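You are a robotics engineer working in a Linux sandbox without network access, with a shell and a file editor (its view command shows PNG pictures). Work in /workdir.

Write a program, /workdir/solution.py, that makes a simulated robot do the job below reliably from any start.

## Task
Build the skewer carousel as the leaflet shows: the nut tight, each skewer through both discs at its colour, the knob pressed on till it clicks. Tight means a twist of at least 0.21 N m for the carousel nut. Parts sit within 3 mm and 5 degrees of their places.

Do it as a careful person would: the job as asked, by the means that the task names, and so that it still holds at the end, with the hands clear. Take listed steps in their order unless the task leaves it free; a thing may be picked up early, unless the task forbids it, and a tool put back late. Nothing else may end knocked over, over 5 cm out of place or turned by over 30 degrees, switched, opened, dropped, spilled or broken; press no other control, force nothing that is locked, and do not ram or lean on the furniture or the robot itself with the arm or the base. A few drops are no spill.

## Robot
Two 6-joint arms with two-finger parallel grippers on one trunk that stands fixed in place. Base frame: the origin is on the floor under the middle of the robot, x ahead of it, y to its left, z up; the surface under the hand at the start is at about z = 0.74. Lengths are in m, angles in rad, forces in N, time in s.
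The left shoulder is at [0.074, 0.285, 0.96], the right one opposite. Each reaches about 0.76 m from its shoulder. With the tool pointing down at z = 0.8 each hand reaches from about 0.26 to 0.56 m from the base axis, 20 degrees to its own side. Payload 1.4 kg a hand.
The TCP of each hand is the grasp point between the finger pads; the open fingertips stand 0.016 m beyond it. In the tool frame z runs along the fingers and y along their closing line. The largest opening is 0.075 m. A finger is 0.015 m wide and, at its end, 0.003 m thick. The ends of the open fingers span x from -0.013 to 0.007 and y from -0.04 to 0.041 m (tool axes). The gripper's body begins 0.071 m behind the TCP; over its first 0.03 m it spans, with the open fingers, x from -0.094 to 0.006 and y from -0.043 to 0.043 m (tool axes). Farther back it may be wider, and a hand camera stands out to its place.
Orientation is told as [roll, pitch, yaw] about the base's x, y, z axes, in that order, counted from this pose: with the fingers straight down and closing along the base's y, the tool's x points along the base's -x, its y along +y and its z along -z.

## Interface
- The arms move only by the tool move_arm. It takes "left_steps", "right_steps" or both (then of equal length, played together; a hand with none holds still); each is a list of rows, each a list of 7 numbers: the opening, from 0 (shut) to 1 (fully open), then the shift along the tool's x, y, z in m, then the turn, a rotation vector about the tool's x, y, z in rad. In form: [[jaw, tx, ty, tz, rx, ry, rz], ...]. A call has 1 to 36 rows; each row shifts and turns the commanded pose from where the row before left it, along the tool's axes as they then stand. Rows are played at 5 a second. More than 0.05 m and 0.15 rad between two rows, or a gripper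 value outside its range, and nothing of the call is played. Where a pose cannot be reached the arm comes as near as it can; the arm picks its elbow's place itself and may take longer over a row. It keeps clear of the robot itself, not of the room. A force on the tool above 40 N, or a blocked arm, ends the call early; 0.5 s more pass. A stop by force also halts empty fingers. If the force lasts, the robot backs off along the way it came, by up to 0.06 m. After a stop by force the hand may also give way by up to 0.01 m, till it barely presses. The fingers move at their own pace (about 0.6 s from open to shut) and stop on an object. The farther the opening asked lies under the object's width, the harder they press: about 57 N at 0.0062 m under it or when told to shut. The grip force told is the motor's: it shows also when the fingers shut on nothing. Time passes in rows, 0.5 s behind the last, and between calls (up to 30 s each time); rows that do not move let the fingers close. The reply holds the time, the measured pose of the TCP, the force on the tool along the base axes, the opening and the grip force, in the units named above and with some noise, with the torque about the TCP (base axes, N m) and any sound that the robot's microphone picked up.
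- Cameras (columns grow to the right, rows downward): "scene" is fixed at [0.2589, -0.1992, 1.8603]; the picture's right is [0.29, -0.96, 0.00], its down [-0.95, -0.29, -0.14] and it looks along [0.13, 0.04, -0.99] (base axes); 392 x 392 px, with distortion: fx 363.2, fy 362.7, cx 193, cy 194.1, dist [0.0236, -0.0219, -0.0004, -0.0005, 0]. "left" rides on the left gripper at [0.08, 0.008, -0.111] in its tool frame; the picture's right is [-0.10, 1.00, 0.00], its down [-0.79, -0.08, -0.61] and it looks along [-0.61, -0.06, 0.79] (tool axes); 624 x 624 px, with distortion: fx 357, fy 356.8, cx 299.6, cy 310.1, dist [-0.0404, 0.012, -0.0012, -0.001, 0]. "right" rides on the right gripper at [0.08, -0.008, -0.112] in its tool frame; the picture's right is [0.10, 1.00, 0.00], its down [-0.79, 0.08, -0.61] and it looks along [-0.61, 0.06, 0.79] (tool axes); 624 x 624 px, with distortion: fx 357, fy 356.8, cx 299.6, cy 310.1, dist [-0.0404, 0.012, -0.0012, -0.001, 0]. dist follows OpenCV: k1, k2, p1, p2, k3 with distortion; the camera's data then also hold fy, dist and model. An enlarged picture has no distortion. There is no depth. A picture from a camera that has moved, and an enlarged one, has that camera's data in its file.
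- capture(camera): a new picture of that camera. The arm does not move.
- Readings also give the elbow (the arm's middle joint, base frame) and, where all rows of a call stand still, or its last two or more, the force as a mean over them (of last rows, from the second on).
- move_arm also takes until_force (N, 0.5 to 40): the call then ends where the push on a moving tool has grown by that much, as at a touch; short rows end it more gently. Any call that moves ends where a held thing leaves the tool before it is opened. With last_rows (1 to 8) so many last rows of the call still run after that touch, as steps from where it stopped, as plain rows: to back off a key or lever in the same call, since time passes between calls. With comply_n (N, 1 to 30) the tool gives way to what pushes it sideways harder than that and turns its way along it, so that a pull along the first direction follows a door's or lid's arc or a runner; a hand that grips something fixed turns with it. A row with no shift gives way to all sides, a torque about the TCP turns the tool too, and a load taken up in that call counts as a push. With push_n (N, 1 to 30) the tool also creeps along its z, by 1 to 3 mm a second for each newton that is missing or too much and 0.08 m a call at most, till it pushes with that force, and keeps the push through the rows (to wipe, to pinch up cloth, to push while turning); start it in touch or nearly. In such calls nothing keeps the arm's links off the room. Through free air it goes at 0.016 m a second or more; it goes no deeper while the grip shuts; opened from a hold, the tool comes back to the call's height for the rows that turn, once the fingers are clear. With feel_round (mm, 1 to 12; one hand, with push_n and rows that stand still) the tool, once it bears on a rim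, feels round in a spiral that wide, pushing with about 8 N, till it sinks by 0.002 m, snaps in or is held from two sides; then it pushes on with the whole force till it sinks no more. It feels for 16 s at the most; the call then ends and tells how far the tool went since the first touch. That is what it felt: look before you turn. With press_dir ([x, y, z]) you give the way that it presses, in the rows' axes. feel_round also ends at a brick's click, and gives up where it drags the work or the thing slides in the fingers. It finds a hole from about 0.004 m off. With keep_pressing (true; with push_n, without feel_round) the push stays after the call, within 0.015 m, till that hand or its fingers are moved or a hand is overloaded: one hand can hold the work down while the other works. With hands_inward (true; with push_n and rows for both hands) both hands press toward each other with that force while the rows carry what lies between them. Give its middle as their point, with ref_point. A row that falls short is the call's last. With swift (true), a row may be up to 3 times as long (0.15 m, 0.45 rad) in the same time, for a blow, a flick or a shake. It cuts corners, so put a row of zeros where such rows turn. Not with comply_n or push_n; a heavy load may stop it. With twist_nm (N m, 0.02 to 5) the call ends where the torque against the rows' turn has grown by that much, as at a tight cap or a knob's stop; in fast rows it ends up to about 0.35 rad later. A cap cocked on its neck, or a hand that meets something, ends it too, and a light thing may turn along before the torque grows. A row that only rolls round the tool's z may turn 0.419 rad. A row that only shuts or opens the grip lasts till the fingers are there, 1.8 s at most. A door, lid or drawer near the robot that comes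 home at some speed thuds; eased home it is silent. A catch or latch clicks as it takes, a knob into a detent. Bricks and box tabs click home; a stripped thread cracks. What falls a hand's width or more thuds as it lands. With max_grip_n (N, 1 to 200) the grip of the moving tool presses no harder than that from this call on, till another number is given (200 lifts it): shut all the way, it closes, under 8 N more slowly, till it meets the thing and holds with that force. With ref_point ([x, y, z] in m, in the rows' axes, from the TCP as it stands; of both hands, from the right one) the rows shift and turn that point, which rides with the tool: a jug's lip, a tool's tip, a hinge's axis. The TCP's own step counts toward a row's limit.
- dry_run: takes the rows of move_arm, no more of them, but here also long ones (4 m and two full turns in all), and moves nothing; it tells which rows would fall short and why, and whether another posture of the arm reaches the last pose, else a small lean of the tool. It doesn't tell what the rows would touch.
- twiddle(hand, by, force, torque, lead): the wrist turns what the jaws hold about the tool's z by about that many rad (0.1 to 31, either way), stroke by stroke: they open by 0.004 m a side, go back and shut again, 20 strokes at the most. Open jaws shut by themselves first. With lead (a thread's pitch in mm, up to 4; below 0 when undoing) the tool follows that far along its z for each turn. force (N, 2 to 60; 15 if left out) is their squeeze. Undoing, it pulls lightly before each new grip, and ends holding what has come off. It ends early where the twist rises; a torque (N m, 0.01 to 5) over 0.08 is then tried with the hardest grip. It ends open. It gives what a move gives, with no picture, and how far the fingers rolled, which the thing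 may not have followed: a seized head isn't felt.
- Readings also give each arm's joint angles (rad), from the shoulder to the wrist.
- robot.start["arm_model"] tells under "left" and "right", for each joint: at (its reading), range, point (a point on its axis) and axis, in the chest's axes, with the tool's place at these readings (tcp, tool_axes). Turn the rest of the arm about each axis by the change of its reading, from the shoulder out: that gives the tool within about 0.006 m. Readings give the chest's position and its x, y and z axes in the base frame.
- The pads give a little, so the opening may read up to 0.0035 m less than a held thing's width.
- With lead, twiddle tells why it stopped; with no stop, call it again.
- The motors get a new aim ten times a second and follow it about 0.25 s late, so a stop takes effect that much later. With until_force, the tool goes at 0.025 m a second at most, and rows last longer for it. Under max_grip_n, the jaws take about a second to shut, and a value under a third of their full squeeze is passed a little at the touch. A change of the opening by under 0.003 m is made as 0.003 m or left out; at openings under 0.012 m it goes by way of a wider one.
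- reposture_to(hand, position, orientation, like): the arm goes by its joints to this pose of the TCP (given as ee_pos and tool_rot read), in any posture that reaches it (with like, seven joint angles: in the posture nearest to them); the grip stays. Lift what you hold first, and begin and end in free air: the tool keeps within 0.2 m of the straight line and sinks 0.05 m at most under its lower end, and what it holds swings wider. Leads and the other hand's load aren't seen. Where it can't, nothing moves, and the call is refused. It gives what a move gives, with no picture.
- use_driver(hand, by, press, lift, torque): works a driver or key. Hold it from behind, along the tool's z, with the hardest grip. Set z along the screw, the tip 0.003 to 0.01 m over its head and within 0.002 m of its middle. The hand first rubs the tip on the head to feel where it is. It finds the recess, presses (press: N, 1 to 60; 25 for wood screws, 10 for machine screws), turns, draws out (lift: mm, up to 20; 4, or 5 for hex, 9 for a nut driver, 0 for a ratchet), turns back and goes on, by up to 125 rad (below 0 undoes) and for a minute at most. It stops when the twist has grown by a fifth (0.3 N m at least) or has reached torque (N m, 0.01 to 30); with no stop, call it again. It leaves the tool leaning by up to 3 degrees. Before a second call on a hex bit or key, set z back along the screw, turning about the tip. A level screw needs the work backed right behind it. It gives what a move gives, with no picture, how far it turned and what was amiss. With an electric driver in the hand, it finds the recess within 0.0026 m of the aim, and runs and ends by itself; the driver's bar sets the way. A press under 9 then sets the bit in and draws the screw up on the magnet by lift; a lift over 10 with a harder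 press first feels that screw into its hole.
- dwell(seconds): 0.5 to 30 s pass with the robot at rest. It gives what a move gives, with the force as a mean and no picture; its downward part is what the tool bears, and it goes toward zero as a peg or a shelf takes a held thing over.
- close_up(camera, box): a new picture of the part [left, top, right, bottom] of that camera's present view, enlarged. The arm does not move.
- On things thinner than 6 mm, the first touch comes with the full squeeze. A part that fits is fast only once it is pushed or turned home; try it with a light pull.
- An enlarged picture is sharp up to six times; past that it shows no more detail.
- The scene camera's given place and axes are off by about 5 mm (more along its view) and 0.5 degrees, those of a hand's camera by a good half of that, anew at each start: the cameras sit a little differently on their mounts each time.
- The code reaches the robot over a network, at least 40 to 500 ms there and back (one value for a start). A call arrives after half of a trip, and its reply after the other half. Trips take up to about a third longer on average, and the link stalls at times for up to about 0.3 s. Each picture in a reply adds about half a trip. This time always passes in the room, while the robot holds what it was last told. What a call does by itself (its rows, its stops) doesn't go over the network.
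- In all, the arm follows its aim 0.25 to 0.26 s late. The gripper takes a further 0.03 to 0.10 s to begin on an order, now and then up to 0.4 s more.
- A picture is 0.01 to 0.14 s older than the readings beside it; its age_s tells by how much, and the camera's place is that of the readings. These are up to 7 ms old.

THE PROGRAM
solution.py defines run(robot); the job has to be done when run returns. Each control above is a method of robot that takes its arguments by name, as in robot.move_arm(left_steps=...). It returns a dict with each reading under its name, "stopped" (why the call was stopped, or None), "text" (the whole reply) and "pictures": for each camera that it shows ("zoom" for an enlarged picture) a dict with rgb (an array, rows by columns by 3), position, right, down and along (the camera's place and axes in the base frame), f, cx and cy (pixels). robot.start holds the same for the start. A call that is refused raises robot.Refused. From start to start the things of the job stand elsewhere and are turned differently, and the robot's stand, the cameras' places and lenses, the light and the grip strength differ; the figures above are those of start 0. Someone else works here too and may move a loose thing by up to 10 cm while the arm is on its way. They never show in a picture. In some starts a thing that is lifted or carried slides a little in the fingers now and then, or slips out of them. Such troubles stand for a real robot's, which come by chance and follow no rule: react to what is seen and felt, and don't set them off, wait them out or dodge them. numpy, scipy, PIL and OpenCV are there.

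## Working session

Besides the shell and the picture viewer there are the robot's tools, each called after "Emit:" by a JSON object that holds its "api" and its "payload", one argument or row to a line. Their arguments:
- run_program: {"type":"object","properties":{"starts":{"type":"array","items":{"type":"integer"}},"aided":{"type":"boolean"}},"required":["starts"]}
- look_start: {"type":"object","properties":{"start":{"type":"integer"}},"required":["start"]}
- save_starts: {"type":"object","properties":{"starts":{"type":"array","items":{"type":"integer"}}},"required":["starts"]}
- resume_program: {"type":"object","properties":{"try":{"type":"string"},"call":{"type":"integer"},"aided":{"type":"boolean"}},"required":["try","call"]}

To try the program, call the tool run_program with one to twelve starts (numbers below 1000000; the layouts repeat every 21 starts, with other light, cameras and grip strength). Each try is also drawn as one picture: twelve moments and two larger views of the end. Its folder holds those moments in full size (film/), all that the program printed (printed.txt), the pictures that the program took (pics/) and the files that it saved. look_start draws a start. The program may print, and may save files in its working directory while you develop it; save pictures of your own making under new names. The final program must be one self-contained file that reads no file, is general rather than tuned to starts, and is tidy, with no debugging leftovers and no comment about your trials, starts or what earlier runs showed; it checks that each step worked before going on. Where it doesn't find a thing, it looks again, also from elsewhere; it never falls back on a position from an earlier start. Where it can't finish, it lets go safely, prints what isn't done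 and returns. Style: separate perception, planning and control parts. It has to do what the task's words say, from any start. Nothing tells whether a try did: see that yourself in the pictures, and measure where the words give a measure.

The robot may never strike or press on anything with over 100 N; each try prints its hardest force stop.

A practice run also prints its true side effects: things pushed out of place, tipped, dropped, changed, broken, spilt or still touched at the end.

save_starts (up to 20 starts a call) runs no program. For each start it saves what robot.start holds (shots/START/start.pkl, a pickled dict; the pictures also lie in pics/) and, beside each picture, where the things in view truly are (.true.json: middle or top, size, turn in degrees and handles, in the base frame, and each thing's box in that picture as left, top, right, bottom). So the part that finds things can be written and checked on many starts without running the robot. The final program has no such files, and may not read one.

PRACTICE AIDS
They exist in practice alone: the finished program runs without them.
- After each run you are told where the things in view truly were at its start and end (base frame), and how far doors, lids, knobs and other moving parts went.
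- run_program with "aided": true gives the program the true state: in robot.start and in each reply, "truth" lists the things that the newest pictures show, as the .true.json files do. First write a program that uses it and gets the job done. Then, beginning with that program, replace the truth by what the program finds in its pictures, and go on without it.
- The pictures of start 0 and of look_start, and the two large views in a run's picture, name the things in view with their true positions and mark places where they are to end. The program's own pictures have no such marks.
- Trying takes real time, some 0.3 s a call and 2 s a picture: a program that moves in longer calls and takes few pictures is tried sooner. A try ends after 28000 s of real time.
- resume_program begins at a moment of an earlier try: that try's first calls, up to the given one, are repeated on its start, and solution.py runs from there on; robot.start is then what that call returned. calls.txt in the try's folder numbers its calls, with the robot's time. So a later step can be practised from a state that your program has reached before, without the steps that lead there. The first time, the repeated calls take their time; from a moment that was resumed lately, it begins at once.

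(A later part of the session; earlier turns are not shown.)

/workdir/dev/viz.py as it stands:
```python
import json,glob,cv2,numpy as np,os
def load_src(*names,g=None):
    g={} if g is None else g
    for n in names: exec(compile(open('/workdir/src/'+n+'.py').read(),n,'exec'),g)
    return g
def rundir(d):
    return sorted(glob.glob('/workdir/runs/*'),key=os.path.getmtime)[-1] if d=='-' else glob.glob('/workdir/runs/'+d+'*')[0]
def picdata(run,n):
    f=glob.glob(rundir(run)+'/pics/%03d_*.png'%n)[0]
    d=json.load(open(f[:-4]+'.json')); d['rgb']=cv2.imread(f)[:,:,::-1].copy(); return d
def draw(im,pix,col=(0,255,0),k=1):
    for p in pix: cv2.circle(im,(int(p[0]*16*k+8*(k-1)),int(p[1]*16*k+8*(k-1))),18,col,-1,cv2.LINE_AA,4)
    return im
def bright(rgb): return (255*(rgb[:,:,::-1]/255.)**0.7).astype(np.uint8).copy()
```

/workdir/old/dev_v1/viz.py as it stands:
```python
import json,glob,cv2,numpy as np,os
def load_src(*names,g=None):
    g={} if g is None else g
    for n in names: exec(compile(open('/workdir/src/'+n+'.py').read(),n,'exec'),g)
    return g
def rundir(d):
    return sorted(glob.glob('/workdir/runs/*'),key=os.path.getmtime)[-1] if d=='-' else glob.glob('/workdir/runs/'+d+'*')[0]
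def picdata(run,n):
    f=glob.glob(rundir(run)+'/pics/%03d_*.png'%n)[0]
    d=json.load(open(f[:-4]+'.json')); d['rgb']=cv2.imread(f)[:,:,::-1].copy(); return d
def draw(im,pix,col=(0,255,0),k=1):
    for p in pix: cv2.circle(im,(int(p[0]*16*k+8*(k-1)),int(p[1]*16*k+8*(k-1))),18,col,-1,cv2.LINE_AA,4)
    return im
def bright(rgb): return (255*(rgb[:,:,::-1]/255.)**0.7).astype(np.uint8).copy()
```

View /workdir/pics/m.png

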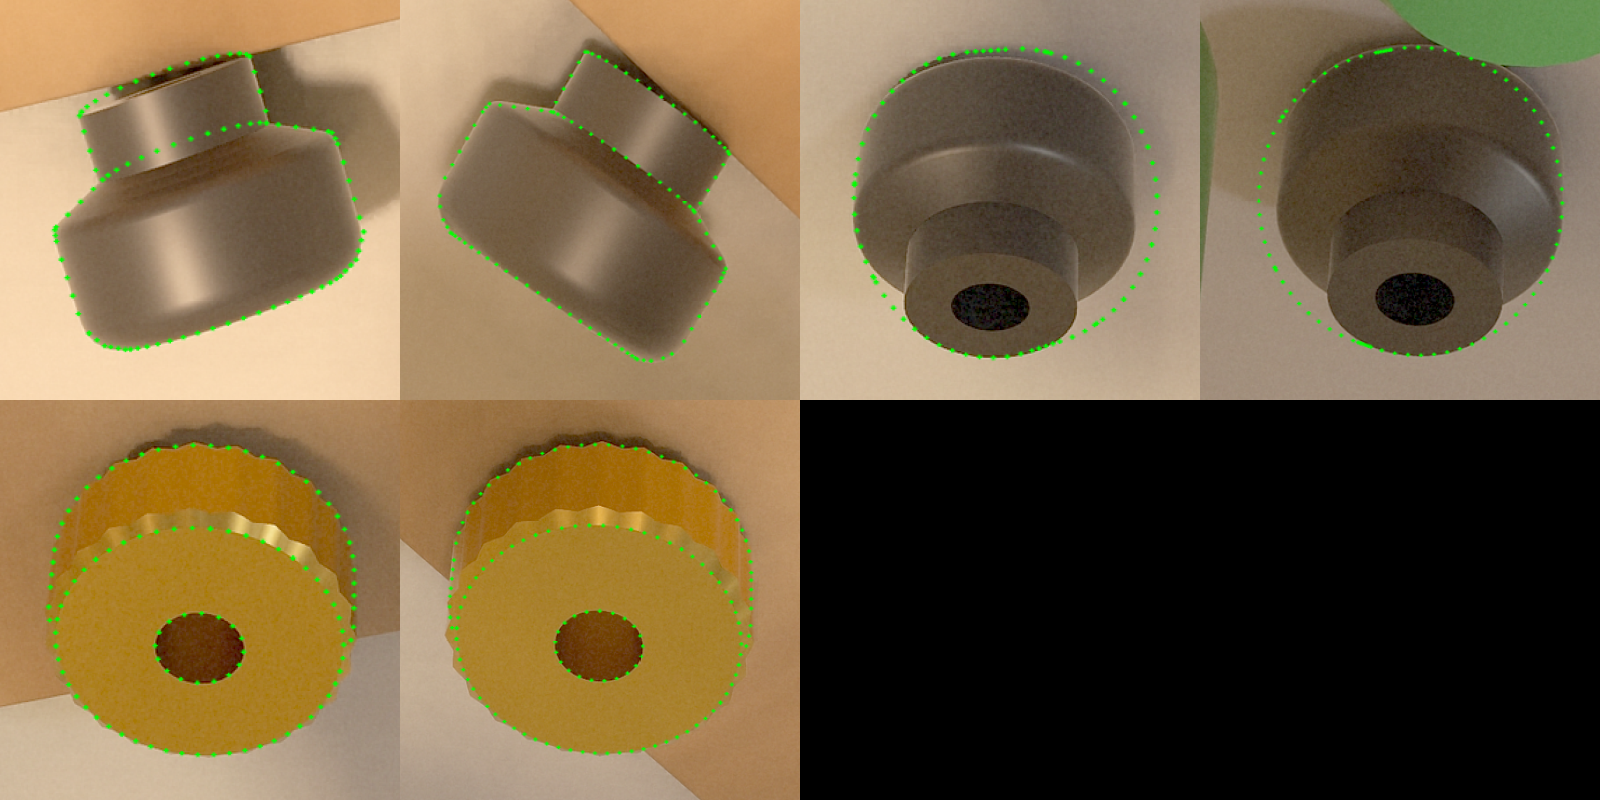

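```bash
cd /workdir; cat dev/x3.py dev/x4.py; grep -h "TEXT\|stopped" runs/02[0-3]*/printed.txt | sed 's/[0-9.-]\+/N/g' | sort | uniq -c | sort -rn | head -12 | cut -c1-330
```

```text
def tr(r,name):
    t=truths(r,name); return (np.array(t[0]['centre'])*1000,t[0]['yaw'],t[0]['tilt'],{k:v for k,v in t[0].items() if k not in('centre','yaw','tilt','box','size','name')}) if t else None
def spans(hand,F,z,leans,opening):
    P=hand.planner; out={}
    ys=np.arange(-180,180,5)*DEG+heading(F[:3,3]-hand.linkage.base)
    for lean in leans:
        T=np.array([tool_pose(apply(F,[0,0,z]),y,lean*DEG)@pose(p=-PAD) for y in ys]); q=hand.linkage.joints(T)
        ok=hand.linkage.margin(q)>0.08; ok[ok]=P.room(q[ok],opening)>0
        out[lean]=(ys[ok].min()/DEG,ys[ok].max()/DEG,ok.sum()*5) if ok.any() else None
    return out
def run(robot):
    robot,(world,eyes,H,TH)=restore(robot,'026','two'); foot=TH[FOOT]; hand=H['right']; L=H['left']
    t=Thing(KNOB,upright([0.683,-0.297,0.74])); world.things.append(t)
    goals=[foot.T@pose(rot_z(a)) for a in np.arange(24)*15*DEG]
    grasp,k=plan(hand,t,goals,[0.21,0.19,0.177],30*DEG,np.arange(15,56,2.5)*DEG)
    take(world,eyes,hand,t,grasp,lift=0.04)
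    at=lambda F,z:F@inverse(foot.T)@goals[k]@shift(z=z)@inverse(hand.hold)
    hand.travel(at(foot.T,0.205)); eyes.look_at_load(hand); eyes.look(hand,foot); F=world.as_seen(foot)
    hand.settle(at(F,0.194),hand.hold[:3,3]); eyes.look_at_load(hand)
    c=(hand.pose@hand.hold)[:3,3]+0.008*UP; L.travel(view_pose(L,c,0.27,0,35*DEG,off=-17*DEG)); p=eyes.picture(L,c+ring(0.02,0,4)); cv2.imwrite('side.png',bright(p.rgb)); print(eyes.camera(p)[:3,3]*1000-c*1000); L.travel(park(L))
    def show():
        r=robot.close_up(camera='right',box=[200,250,420,470]); t=truths(r,'lifting knob')[0]; print('  at',difference(upright(F[:3,3]),hand.pose@hand.hold)[:3]*1000,t['centre'],t['foot_top_z'],t['tilt'])
    show()
    st=hand.slide(at(F,0.17),step=0.002,until_force=6); say(hand,'in'); show()
    checkpoint(robot,'knob_on',(world,eyes,H,TH,F))
    for n in range(14):
        hand.send([hand.linkage.joints(shift(z=-0.002)@hand.linkage.tool(hand.command))]*2); say(hand,'push'); show()
        if hand.reply.get('heard'): break
    hand.relax(); hand.set_jaws(0.044); hand.load=None; hand.glide(hand.pose@shift(z=-0.05)); show()
def rest(h):
    s=np.sign(h.linkage.base[1]); return h.linkage.tool([s*1.35,-0.15,1.75,1.45,0,0])
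def outlooks(h):
    s=np.sign(h.linkage.base[1]); V=[]
    for swing,far,high,lean in ((0.3,0.25,1.03,5),(0.2,0.34,1.08,25),(-0.5,0.36,1.08,25),(-0.6,0.3,1.03,5)):
        V.append(tool_pose(h.linkage.base*[1,1,0]+rot_z(s*swing)@[far,0,high],s*swing*0.6,lean*DEG))
    return V
def run(robot):
    robot=Counted(robot); world=Map(robot.start); eyes=Eyes(robot,world); H={s:Hand(robot,s,world) for s in ('left','right')}
    for h in H.values(): h.travel(rest(h))
    G=[]; T={}
    for h in H.values():
        for V in outlooks(h):
            h.travel(V); p=eyes.picture(h); p.guess=eyes.camera(p); G.append({k:v for k,v in p.__dict__.items() if k!='reply'})
            for t in p.reply['truth']: T[t['name'],tuple(t['centre'])]=t
        h.travel(rest(h))
    pickle.dump((G,list(T.values())),open('glances.pkl','wb'))
      1   lowered t=N F [N  N N] M [N, N, N] gap N grip N  stopped in row N (left hand): the force on the tool changed by as much as was asked; the commanded pose now lies on the row's line, as far along as the tool got
      1   down t=N F [N  N  N] M [N, N, N] gap N grip N  stopped in row N (right hand): the force on the tool changed by as much as was asked; the commanded pose now lies on the row's line, as far along as the tool got
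```

```bash
cd /workdir; for r in $(grep -l "skewer" runs/0[12]*/printed.txt | head -30); do echo $r $(grep -c "lowered\|stroke" $r); done | awk '$2>0'; ls runs | sed -n '12,30p' | tr '\n' ' '
```

```text
013_start3 014_start3 015_start3 016_start3 017_start3 018_start3 019_start3 020_start3 021_start3 022_start3 023_start3 024_start3 025_start3 026_start3 027_start3 028_start11 028_start12 028_start14 028_start15 
```

```bash
cd /workdir; for r in 018 019 020 021 022 023 024 025 026; do echo "== $r $(wc -l < runs/${r}_start3/printed.txt)"; done; sed -n '/^def tr(/,$p' runs/024_start3/solution.py | sed -n '11,80p'; tail -22 runs/026_start3/printed.txt | cut -c1-200; tail -12 runs/027_start3/printed.txt | cut -c1-200
```

```text
== 018 15
== 019 5
== 020 163
== 021 17
== 022 24
== 023 27
== 024 30
== 025 57
== 026 44
def run(robot):
    robot,(world,eyes,H,TH,F,y)=restore(robot,'023','nut_on'); foot=TH[FOOT]; hand=H['right']; L=H['left']
    L.travel(park(L))
    def at(F,z,yaw):
        T=upright(apply(F,[0,0,z]))@inverse(hand.hold); y0=heading(-T[:3,0])
        return upright(apply(F,[0,0,z]),yaw-y0)@inverse(hand.hold)
    def show():
        r=robot.close_up(camera='right',box=[200,250,420,470]); t=truths(r,'carousel nut')[0]; print('  at',difference(upright(F[:3,3]),hand.pose@hand.hold)[:3]*1000,t['foot_top_z'],t['yaw'],t['tilt'])
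    for z in (0.172,0.166,0.160):
        st=hand.slide(at(F,z,y),step=0.001,until_force=6); say(hand,'down'); show()
        if st: break
    eyes.look_at_load(hand); show()
    for n in range(4):
        z=difference(upright(F[:3,3]),hand.pose@hand.hold)[2]
        q=hand.linkage.joints(np.array([at(F,z,y-a*DEG) for a in np.arange(8,129,8)])); st=hand.follow(q,twist_nm=0.25); say(hand,'turned'); show()
        if st: break
        hand.relax(); hand.set_jaws(0.042); show()
        hand.follow(q[::-1]); hand.settle(at(F,z-0.0005,y),tries=2); hand.set_jaws(0); say(hand,'shut'); eyes.look_at_load(hand); show()
[ -0.6  -0.3 120.5  -1.9   2.1  -0.9]
  down t=665 F [-1.4  0.2  1.5] M [0.01, 0.03, -0.05] gap 13.4 grip 54.1  
[-1.3 -1.4 37.5  1.4 10.2 -1.8]
  [14 t=669 r] look foot score 0.73 tilt 0.1 err [ 1.4 -4.8 -0.7] yaw 0.3 true tilt 0 sd [0.1 0.1 0.1 0.  0.  8. ]
plan red skewer lean 30 rise 0.0 cost 0.09 0.1s q [-12.    0.4 133.1  16.5   1.5   2.6] [38.9 25.2 70.2 55.  -4.9 -8.6]
  [15 t=674 r] look red skewer score 0.55 tilt 1.6 err [-3.7 -8.1 -0.2] yaw -1.3 true tilt 1 sd [0.1 1.  0.7 0.6 0.1 8. ]
  [16 t=676 r] look red skewer score 0.58 tilt 1.7 err [-4.4 -7.6 -0.6] yaw -1.1 true tilt 1 sd [0.1 0.9 0.5 0.5 0.1 8. ]
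  down t=681 F [ 0.  -0.4  1.2] M [0.02, 0.05, -0.01] gap 29.4 grip 0.0  
  at [-1.3 -0.3  0.2  1.4 -2.3  1.3]
  shut t=684 F [-0.3  0.1 -0. ] M [-0.01, -0.01, -0.02] gap 13.4 grip 54.0  
  lifted t=686 F [ 1.  -0.7 -1.3] M [-0.01, -0.04, -0.02] gap 13.4 grip 54.4  
  [17 t=686 r] load red skewer score 0.68 tilt 1.7 err [-3.6 -6.5  0.1] yaw -0.8 true tilt 1 sd [0.1 0.8 0.4 0.5 0.1 3. ]
  hold change [-0.4  0.8  0.7  6.2  0.3  1.6]
  [18 t=694 r] load red skewer score 0.81 tilt 0.3 err [ 3.1 -5.4 -1. ] yaw -0.9 true tilt 1 sd [0.1 0.9 0.4 0.5 0.1 3. ]
  [19 t=694 r] look foot score 0.70 tilt 0.4 err [ 1.3 -5.6 -1.3] yaw -0.2 true tilt 0 sd [0.5 0.7 0.6 0.2 0.1 8. ]
  [20 t=699 r] load red skewer score 0.79 tilt 0.1 err [ 3.  -4.9 -0.3] yaw -1.1 true tilt 1 sd [0.1 0.6 0.4 0.4 0.1 3. ]
  in t=701 F [-1.5 -1.6 -1.7] M [0.0, 0.01, -0.01] gap 13.4 grip 54.0  stopped in row 5 (right hand): the force on the tool changed by as much as was asked; the commanded pose now lies on the row's li
[ -0.1   0.2 132.4   7.1   0.9  -1.6]
  down t=706 F [-0.5  0.5  0.9] M [-0.07, 0.04, -0.02] gap 13.4 grip 53.8  
[ 1.   0.2 36.2  4.8 -1.9 -5.1]
  [21 t=710 r] look foot score 0.69 tilt 0.2 err [ 1.4 -5.1 -0.5] yaw 0.0 true tilt 0 sd [0.2 0.3 0.1 0.1 0.1 8. ]
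CHECKPOINT two call 399
Traceback (most recent call last):
  File "solution.py", line 1331, in run
    take(world,eyes,hand,t,grasp,lift=0.04)
    ~~~~^^^^^^^^^^^^^^^^^^^^^^^^^^^^^^^^^^^
  File "solution.py", line 1257, in take
    assert eyes.look(hand,thing,slack=0.012)
           ~~~~~~~~~^^^^^^^^^^^^^^^^^^^^^^^^
AssertionError
```

```bash
cd /workdir; sed -n '/^def tr(/,$p' runs/025_start3/solution.py | sed -n '11,80p'; cut -c1-150 runs/025_start3/printed.txt | tail -44;  sed -n '/^def tr(/,$p' runs/026_start3/solution.py | sed -n '11,80p'; head -14 runs/026_start3/printed.txt | cut -c1-150
```

```text
def run(robot):
    robot,(world,eyes,H,TH,F,y)=restore(robot,'023','nut_on'); foot=TH[FOOT]; hand=H['right']; L=H['left']
    L.travel(park(L))
    def at(F,z,yaw):
        T=upright(apply(F,[0,0,z]))@inverse(hand.hold); y0=heading(-T[:3,0])
        return upright(apply(F,[0,0,z]),yaw-y0)@inverse(hand.hold)
    def show():
        r=robot.close_up(camera='right',box=[200,250,420,470]); t=truths(r,'carousel nut')[0]; print('  at',difference(upright(F[:3,3]),hand.pose@hand.hold)[:3]*1000,t['foot_top_z'],t['yaw'],t['tilt'],'hand',round(heading(-hand.pose[:3,0])/DEG,1),[(x['yaw']) for x in truths(r,'carousel foot')+truths(r,'black disc')])
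    st=hand.slide(at(F,0.16,y),step=0.002,until_force=6); z=0.169; hand.relax(); y0=y-50*DEG
    lo,hi=y,y0-80*DEG
    for n in range(20):
        A=np.linspace(lo,hi,int((lo-hi)/0.135)+2)[1:]
        q=hand.linkage.joints(np.array([at(F,z+1.25*MM*(a-lo)/6.283,a) for a in A])); st=hand.follow(q,twist_nm=0.15); say(hand,'turned'); show()
        if st: break
        z-=1.25*MM*(lo-hi)/6.283; lo=y0+80*DEG
        hand.relax(); hand.set_jaws(0.042)
        hand.follow(hand.linkage.joints(np.array([at(F,z,a) for a in np.linspace(hi,lo,22)[1:]]))); hand.settle(at(F,z,lo),tries=1,within=1.2*MM); hand.set_jaws(0)
    checkpoint(robot,'nut_down',(world,eyes,H,TH,F,y))
    for k in range(14):
        st=hand.follow(hand.linkage.joints(np.array([upright(F[:3,3],-2.5*DEG)@inverse(upright(F[:3,3]))@hand.pose]))); say(hand,'more'); show()
  at [  2.   -1.1 165.9] [0.905, 0.921] 76.0 0 hand -37.5 [-85.0, -175.0]
  turned t=509 F [-2.3 -3.8  0.7] M [-0.05, 0.02, 0.08] gap 28.1 grip 53.0  
  at [  1.5  -0.6 165.1] [0.905, 0.92] -84.0 0 hand -37.6 [-85.0, -175.0]
  turned t=526 F [-2.9 -5.3  0.4] M [0.04, -0.08, 0.04] gap 28.8 grip 54.0  
  at [  1.1  -0.6 164.4] [0.904, 0.919] 116.0 0 hand -37.0 [-85.0, -175.0]
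  turned t=541 F [-1.3 -2.7  1.4] M [-0.37, 0.23, 0.05] gap 28.7 grip 53.5  
  at [  1.4  -1.  164.4] [0.904, 0.919] -43.0 0 hand -36.9 [-85.0, -175.0]
  turned t=556 F [-2.1 -2.1 -0.1] M [-0.33, 0.08, 0.06] gap 28.3 grip 53.8  
  at [  0.9  -0.2 163.2] [0.903, 0.918] 159.0 0 hand -37.2 [-85.0, -175.0]
  turned t=572 F [-0.6 -1.8  1.5] M [0.07, -0.04, 0.08] gap 28.7 grip 53.8  
  at [  0.5  -0.2 163.2] [0.903, 0.918] 1.0 0 hand -37.2 [-85.0, -175.0]
  turned t=588 F [-4.4 -5.2  0.1] M [0.28, -0.33, 0.05] gap 28.8 grip 54.1  
  at [  1.   -0.4 162.3] [0.902, 0.917] -159.0 0 hand -37.1 [-85.0, -175.0]
  turned t=604 F [0.9 1.8 1.5] M [0.26, -0.1, 0.0] gap 28.4 grip 53.9  stopped in row 17 (right hand): the torque grew by the amount asked; the comman
  at [  1.   -0.2 161.3] [0.902, 0.917] 76.0 0 hand -3.2 [-85.0, -175.0]
CHECKPOINT nut_down call 329
  more t=606 F [-3.5 -3.1 -0.6] M [0.07, -0.18, 0.26] gap 28.4 grip 53.6  
  at [  1.1  -0.3 161.1] [0.902, 0.917] 75.0 0 hand -4.0 [-85.0, -175.0]
  more t=607 F [-1.9 -3.  -0.1] M [-0.21, 0.18, 0.21] gap 28.4 grip 53.9  
  at [  1.1  -0.2 161.4] [0.902, 0.917] 73.0 0 hand -6.0 [-85.0, -175.0]
  more t=608 F [-1.2 -3.3  0.9] M [-0.19, 0.16, 0.23] gap 28.4 grip 54.4  
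  at [  1.   -0.2 161.4] [0.902, 0.917] 70.0 0 hand -8.6 [-85.0, -175.0]
  more t=609 F [-1.5 -3.7  0. ] M [-0.05, 0.21, 0.25] gap 28.4 grip 54.1  
  at [  1.1  -0.3 161.2] [0.902, 0.917] 68.0 0 hand -11.2 [-85.0, -175.0]
  more t=611 F [-2.3 -4.4 -0.7] M [0.21, 0.12, 0.36] gap 28.4 grip 53.2  
  at [  1.1  -0.3 161.2] [0.902, 0.917] 66.0 0 hand -13.3 [-85.0, -175.0]
  more t=612 F [-2.7 -3.9  0. ] M [0.19, -0.14, 0.28] gap 28.4 grip 54.6  
  at [  1.1  -0.3 161.3] [0.902, 0.917] 63.0 0 hand -15.8 [-85.0, -176.0]
  more t=613 F [-0.2 -2.2  0.5] M [-0.27, 0.21, 0.32] gap 28.4 grip 53.7  
  at [  1.1  -0.6 161.3] [0.902, 0.917] 61.0 0 hand -17.9 [-85.0, -176.0]
  more t=614 F [-2.8 -4.5 -0.9] M [0.27, -0.18, 0.35] gap 28.4 grip 54.0  
  at [  1.6  -1.  161.3] [0.902, 0.917] 59.0 0 hand -20.3 [-85.0, -176.0]
  more t=616 F [-3.8 -5.9  1. ] M [0.44, -0.23, 0.46] gap 28.4 grip 53.6  
  at [  1.2  -0.4 161.5] [0.902, 0.917] 56.0 0 hand -22.7 [-85.0, -176.0]
  more t=617 F [-3.8 -5.2 -0.9] M [0.45, -0.27, 0.41] gap 28.4 grip 54.0  
  at [  1.1  -0.6 161.4] [0.902, 0.917] 54.0 0 hand -25.1 [-85.0, -176.0]
  more t=618 F [-3.  -5.3 -0.6] M [0.29, -0.14, 0.44] gap 28.4 grip 53.7  
  at [  1.2  -0.6 161.2] [0.902, 0.917] 52.0 0 hand -27.6 [-85.0, -176.0]
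  more t=620 F [3.3 2.2 4.7] M [-0.13, 0.31, 0.43] gap 28.4 grip 53.9  
  at [  1.3  -0.9 161.5] [0.902, 0.917] 50.0 0 hand -29.6 [-85.0, -176.0]
  more t=621 F [-1.9 -6.  -0.5] M [0.37, -0.26, 0.59] gap 28.6 grip 54.2  
  at [  1.3  -1.1 161.1] [0.902, 0.917] 48.0 0 hand -31.9 [-85.0, -176.0]
  more t=623 F [-1.8 -4.2  0.3] M [-0.03, 0.0, 0.6] gap 28.6 grip 54.3  
  at [  1.5  -1.4 161.2] [0.902, 0.917] 46.0 0 hand -33.7 [-85.0, -176.0]
def run(robot):
    robot,(world,eyes,H,TH,F,y)=restore(robot,'025','nut_down'); foot=TH[FOOT]; hand=H['right']; L=H['left']
    for k in range(5):
        st=hand.follow(hand.linkage.joints(np.array([upright(F[:3,3],-3*DEG)@inverse(upright(F[:3,3]))@hand.pose])))
    say(hand,'tight'); hand.relax(); hand.set_jaws(0.044); hand.load=None; hand.glide(hand.pose@shift(z=-0.06))
    foot.riders.append((NUT,shift(z=NUT.seat))); foot.shape=foot.shape.topped(NUT.shape,NUT.seat); world.loosen(foot,None,2*MM,1*DEG); eyes.look(hand,foot)
    D={}
    for part,T in foot.riders:
        if 'disc' in part.name: D[part]=Thing(part,foot.T@T)
    for v in ((0.25,0,25),(0.22,30,40)):
        hand.travel(view_pose(hand,apply(foot.T,[0,0,0.1]),v[0],v[1]*DEG,v[2]*DEG)); eyes.look(hand,foot)
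        for part,t in D.items():
            t.T=foot.T@shift(z=part.seat)@pose(rot_z(wrap(yaw_of(t.T)-yaw_of(foot.T)))); p=eyes.picture(hand,apply(t.T,part.points)); f=eyes.spot(hand,t,p,3*MM); debug(eyes,hand,p,part.shape,f,'look '+part.name)
    checkpoint(robot,'tight',(world,eyes,H,TH))
    sk=[t for t in world.things if t.part is RED_SKEWER]
    for n,t in enumerate(sk[:2]):
        hole=foot.T@pose(rot_z(n*QUARTER))@shift(x=HOLE_CIRCLE); goals=[hole@pose(rot_z(a)) for a in np.arange(24)*15*DEG]
        grasp,k=plan(hand,t,goals,[0.145,0.10,0.033],30*DEG,np.arange(15,56,2.5)*DEG)
        take(world,eyes,hand,t,grasp,lift=0.05)
        at=lambda F,z:F@inverse(foot.T)@goals[k]@shift(z=z)@inverse(hand.hold)
        hand.travel(at(foot.T,0.145)); eyes.look_at_load(hand); eyes.look(hand,foot); F=world.as_seen(foot)
        hand.settle(at(F,0.137),hand.hold[:3,3]); eyes.look_at_load(hand)
        if n==0:
            c=(hand.pose@hand.hold)[:3,3]; L.travel(view_pose(L,c,0.27,0,35*DEG,off=-17*DEG)); p=eyes.picture(L,c+ring(0.02,0,4)); cv2.imwrite('side.png',bright(p.rgb)); L.travel(park(L))
        st=hand.slide(at(F,0.12),step=0.003,until_force=6); say(hand,'in'); print(difference(F@inverse(foot.T)@goals[k],hand.pose@hand.hold)*1000)
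        st=hand.slide(at(F,0.036),step=0.005,until_force=6); say(hand,'down'); print(difference(F@inverse(foot.T)@goals[k],hand.pose@hand.hold)*1000)
        hand.relax(); hand.set_jaws(0.029); hand.load=None; hand.glide(hand.pose@shift(z=-0.05)); foot.riders.append((RED_SKEWER,inverse(foot.T)@hole@shift(z=RED_SKEWER.seat))); eyes.look(hand,foot)
    checkpoint(robot,'two',(world,eyes,H,TH))
  tight t=609 F [-1.  -2.5 -0.2] M [-0.2, 0.24, 0.29] gap 28.4 grip 53.9  
  [1 t=614 r] look foot score 0.77 tilt 0.1 err [ 2.3 -5.3  0.3] yaw 0.1 true tilt 0 sd [0.  0.1 0.1 0.  0.  8. ]
  [2 t=617 r] look foot score 0.78 tilt 0.1 err [ 1.8 -5.2 -0.7] yaw 0.1 true tilt 0 sd [0.1 0.1 0.1 0.  0.  8. ]
  [3 t=617 r] look silver disc score 0.72 tilt 0.3 err [ 1.7 -5.1 -0.3] yaw -0.3 true tilt 0 sd [0.1 0.1 0.4 0.3 0.3 0.1]
  [4 t=617 r] look black disc score 0.82 tilt 0.1 err [ 1.8 -5.3 -0.6] yaw -1.2 true tilt 0 sd [0.1 0.1 0.1 0.1 0.1 0.1]
  [5 t=621 r] look foot score 0.69 tilt 0.1 err [ 1.9 -5.  -1.1] yaw 0.0 true tilt 0 sd [0.1 0.1 0.1 0.  0.  8. ]
  [6 t=621 r] look silver disc score 0.66 tilt 0.1 err [ 1.7 -5.  -0.6] yaw -0.3 true tilt 0 sd [0.1 0.1 0.1 0.1 0.1 0.1]
  [7 t=621 r] look black disc score 0.91 tilt 0.0 err [ 1.9 -4.9 -0.7] yaw -0.8 true tilt 0 sd [0.3 1.2 2.1 0.9 0.6 8. ]
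CHECKPOINT tight call 346
plan red skewer lean 30 rise 0.0 cost 0.09 0.1s q [-13.5  -7.5 140.5  17.1   2.2   3.9] [36.4  7.  93.6 49.5 -3.6 -6.4]
  [8 t=626 r] look red skewer score 0.55 tilt 1.7 err [-3.8 -7.  -0.7] yaw -1.1 true tilt 1 sd [0.1 0.9 0.7 0.6 0.1 8. ]
  [9 t=628 r] look red skewer score 0.55 tilt 1.8 err [-4.  -6.8 -0.4] yaw -1.0 true tilt 1 sd [0.1 1.1 0.5 0.7 0.1 8. ]
  down t=632 F [ 0.  -0.3  2.3] M [0.03, 0.05, 0.02] gap 29.4 grip 0.1  
  at [-0.   0.1 -0.2 -0.4 -4.3 -0.1]
```

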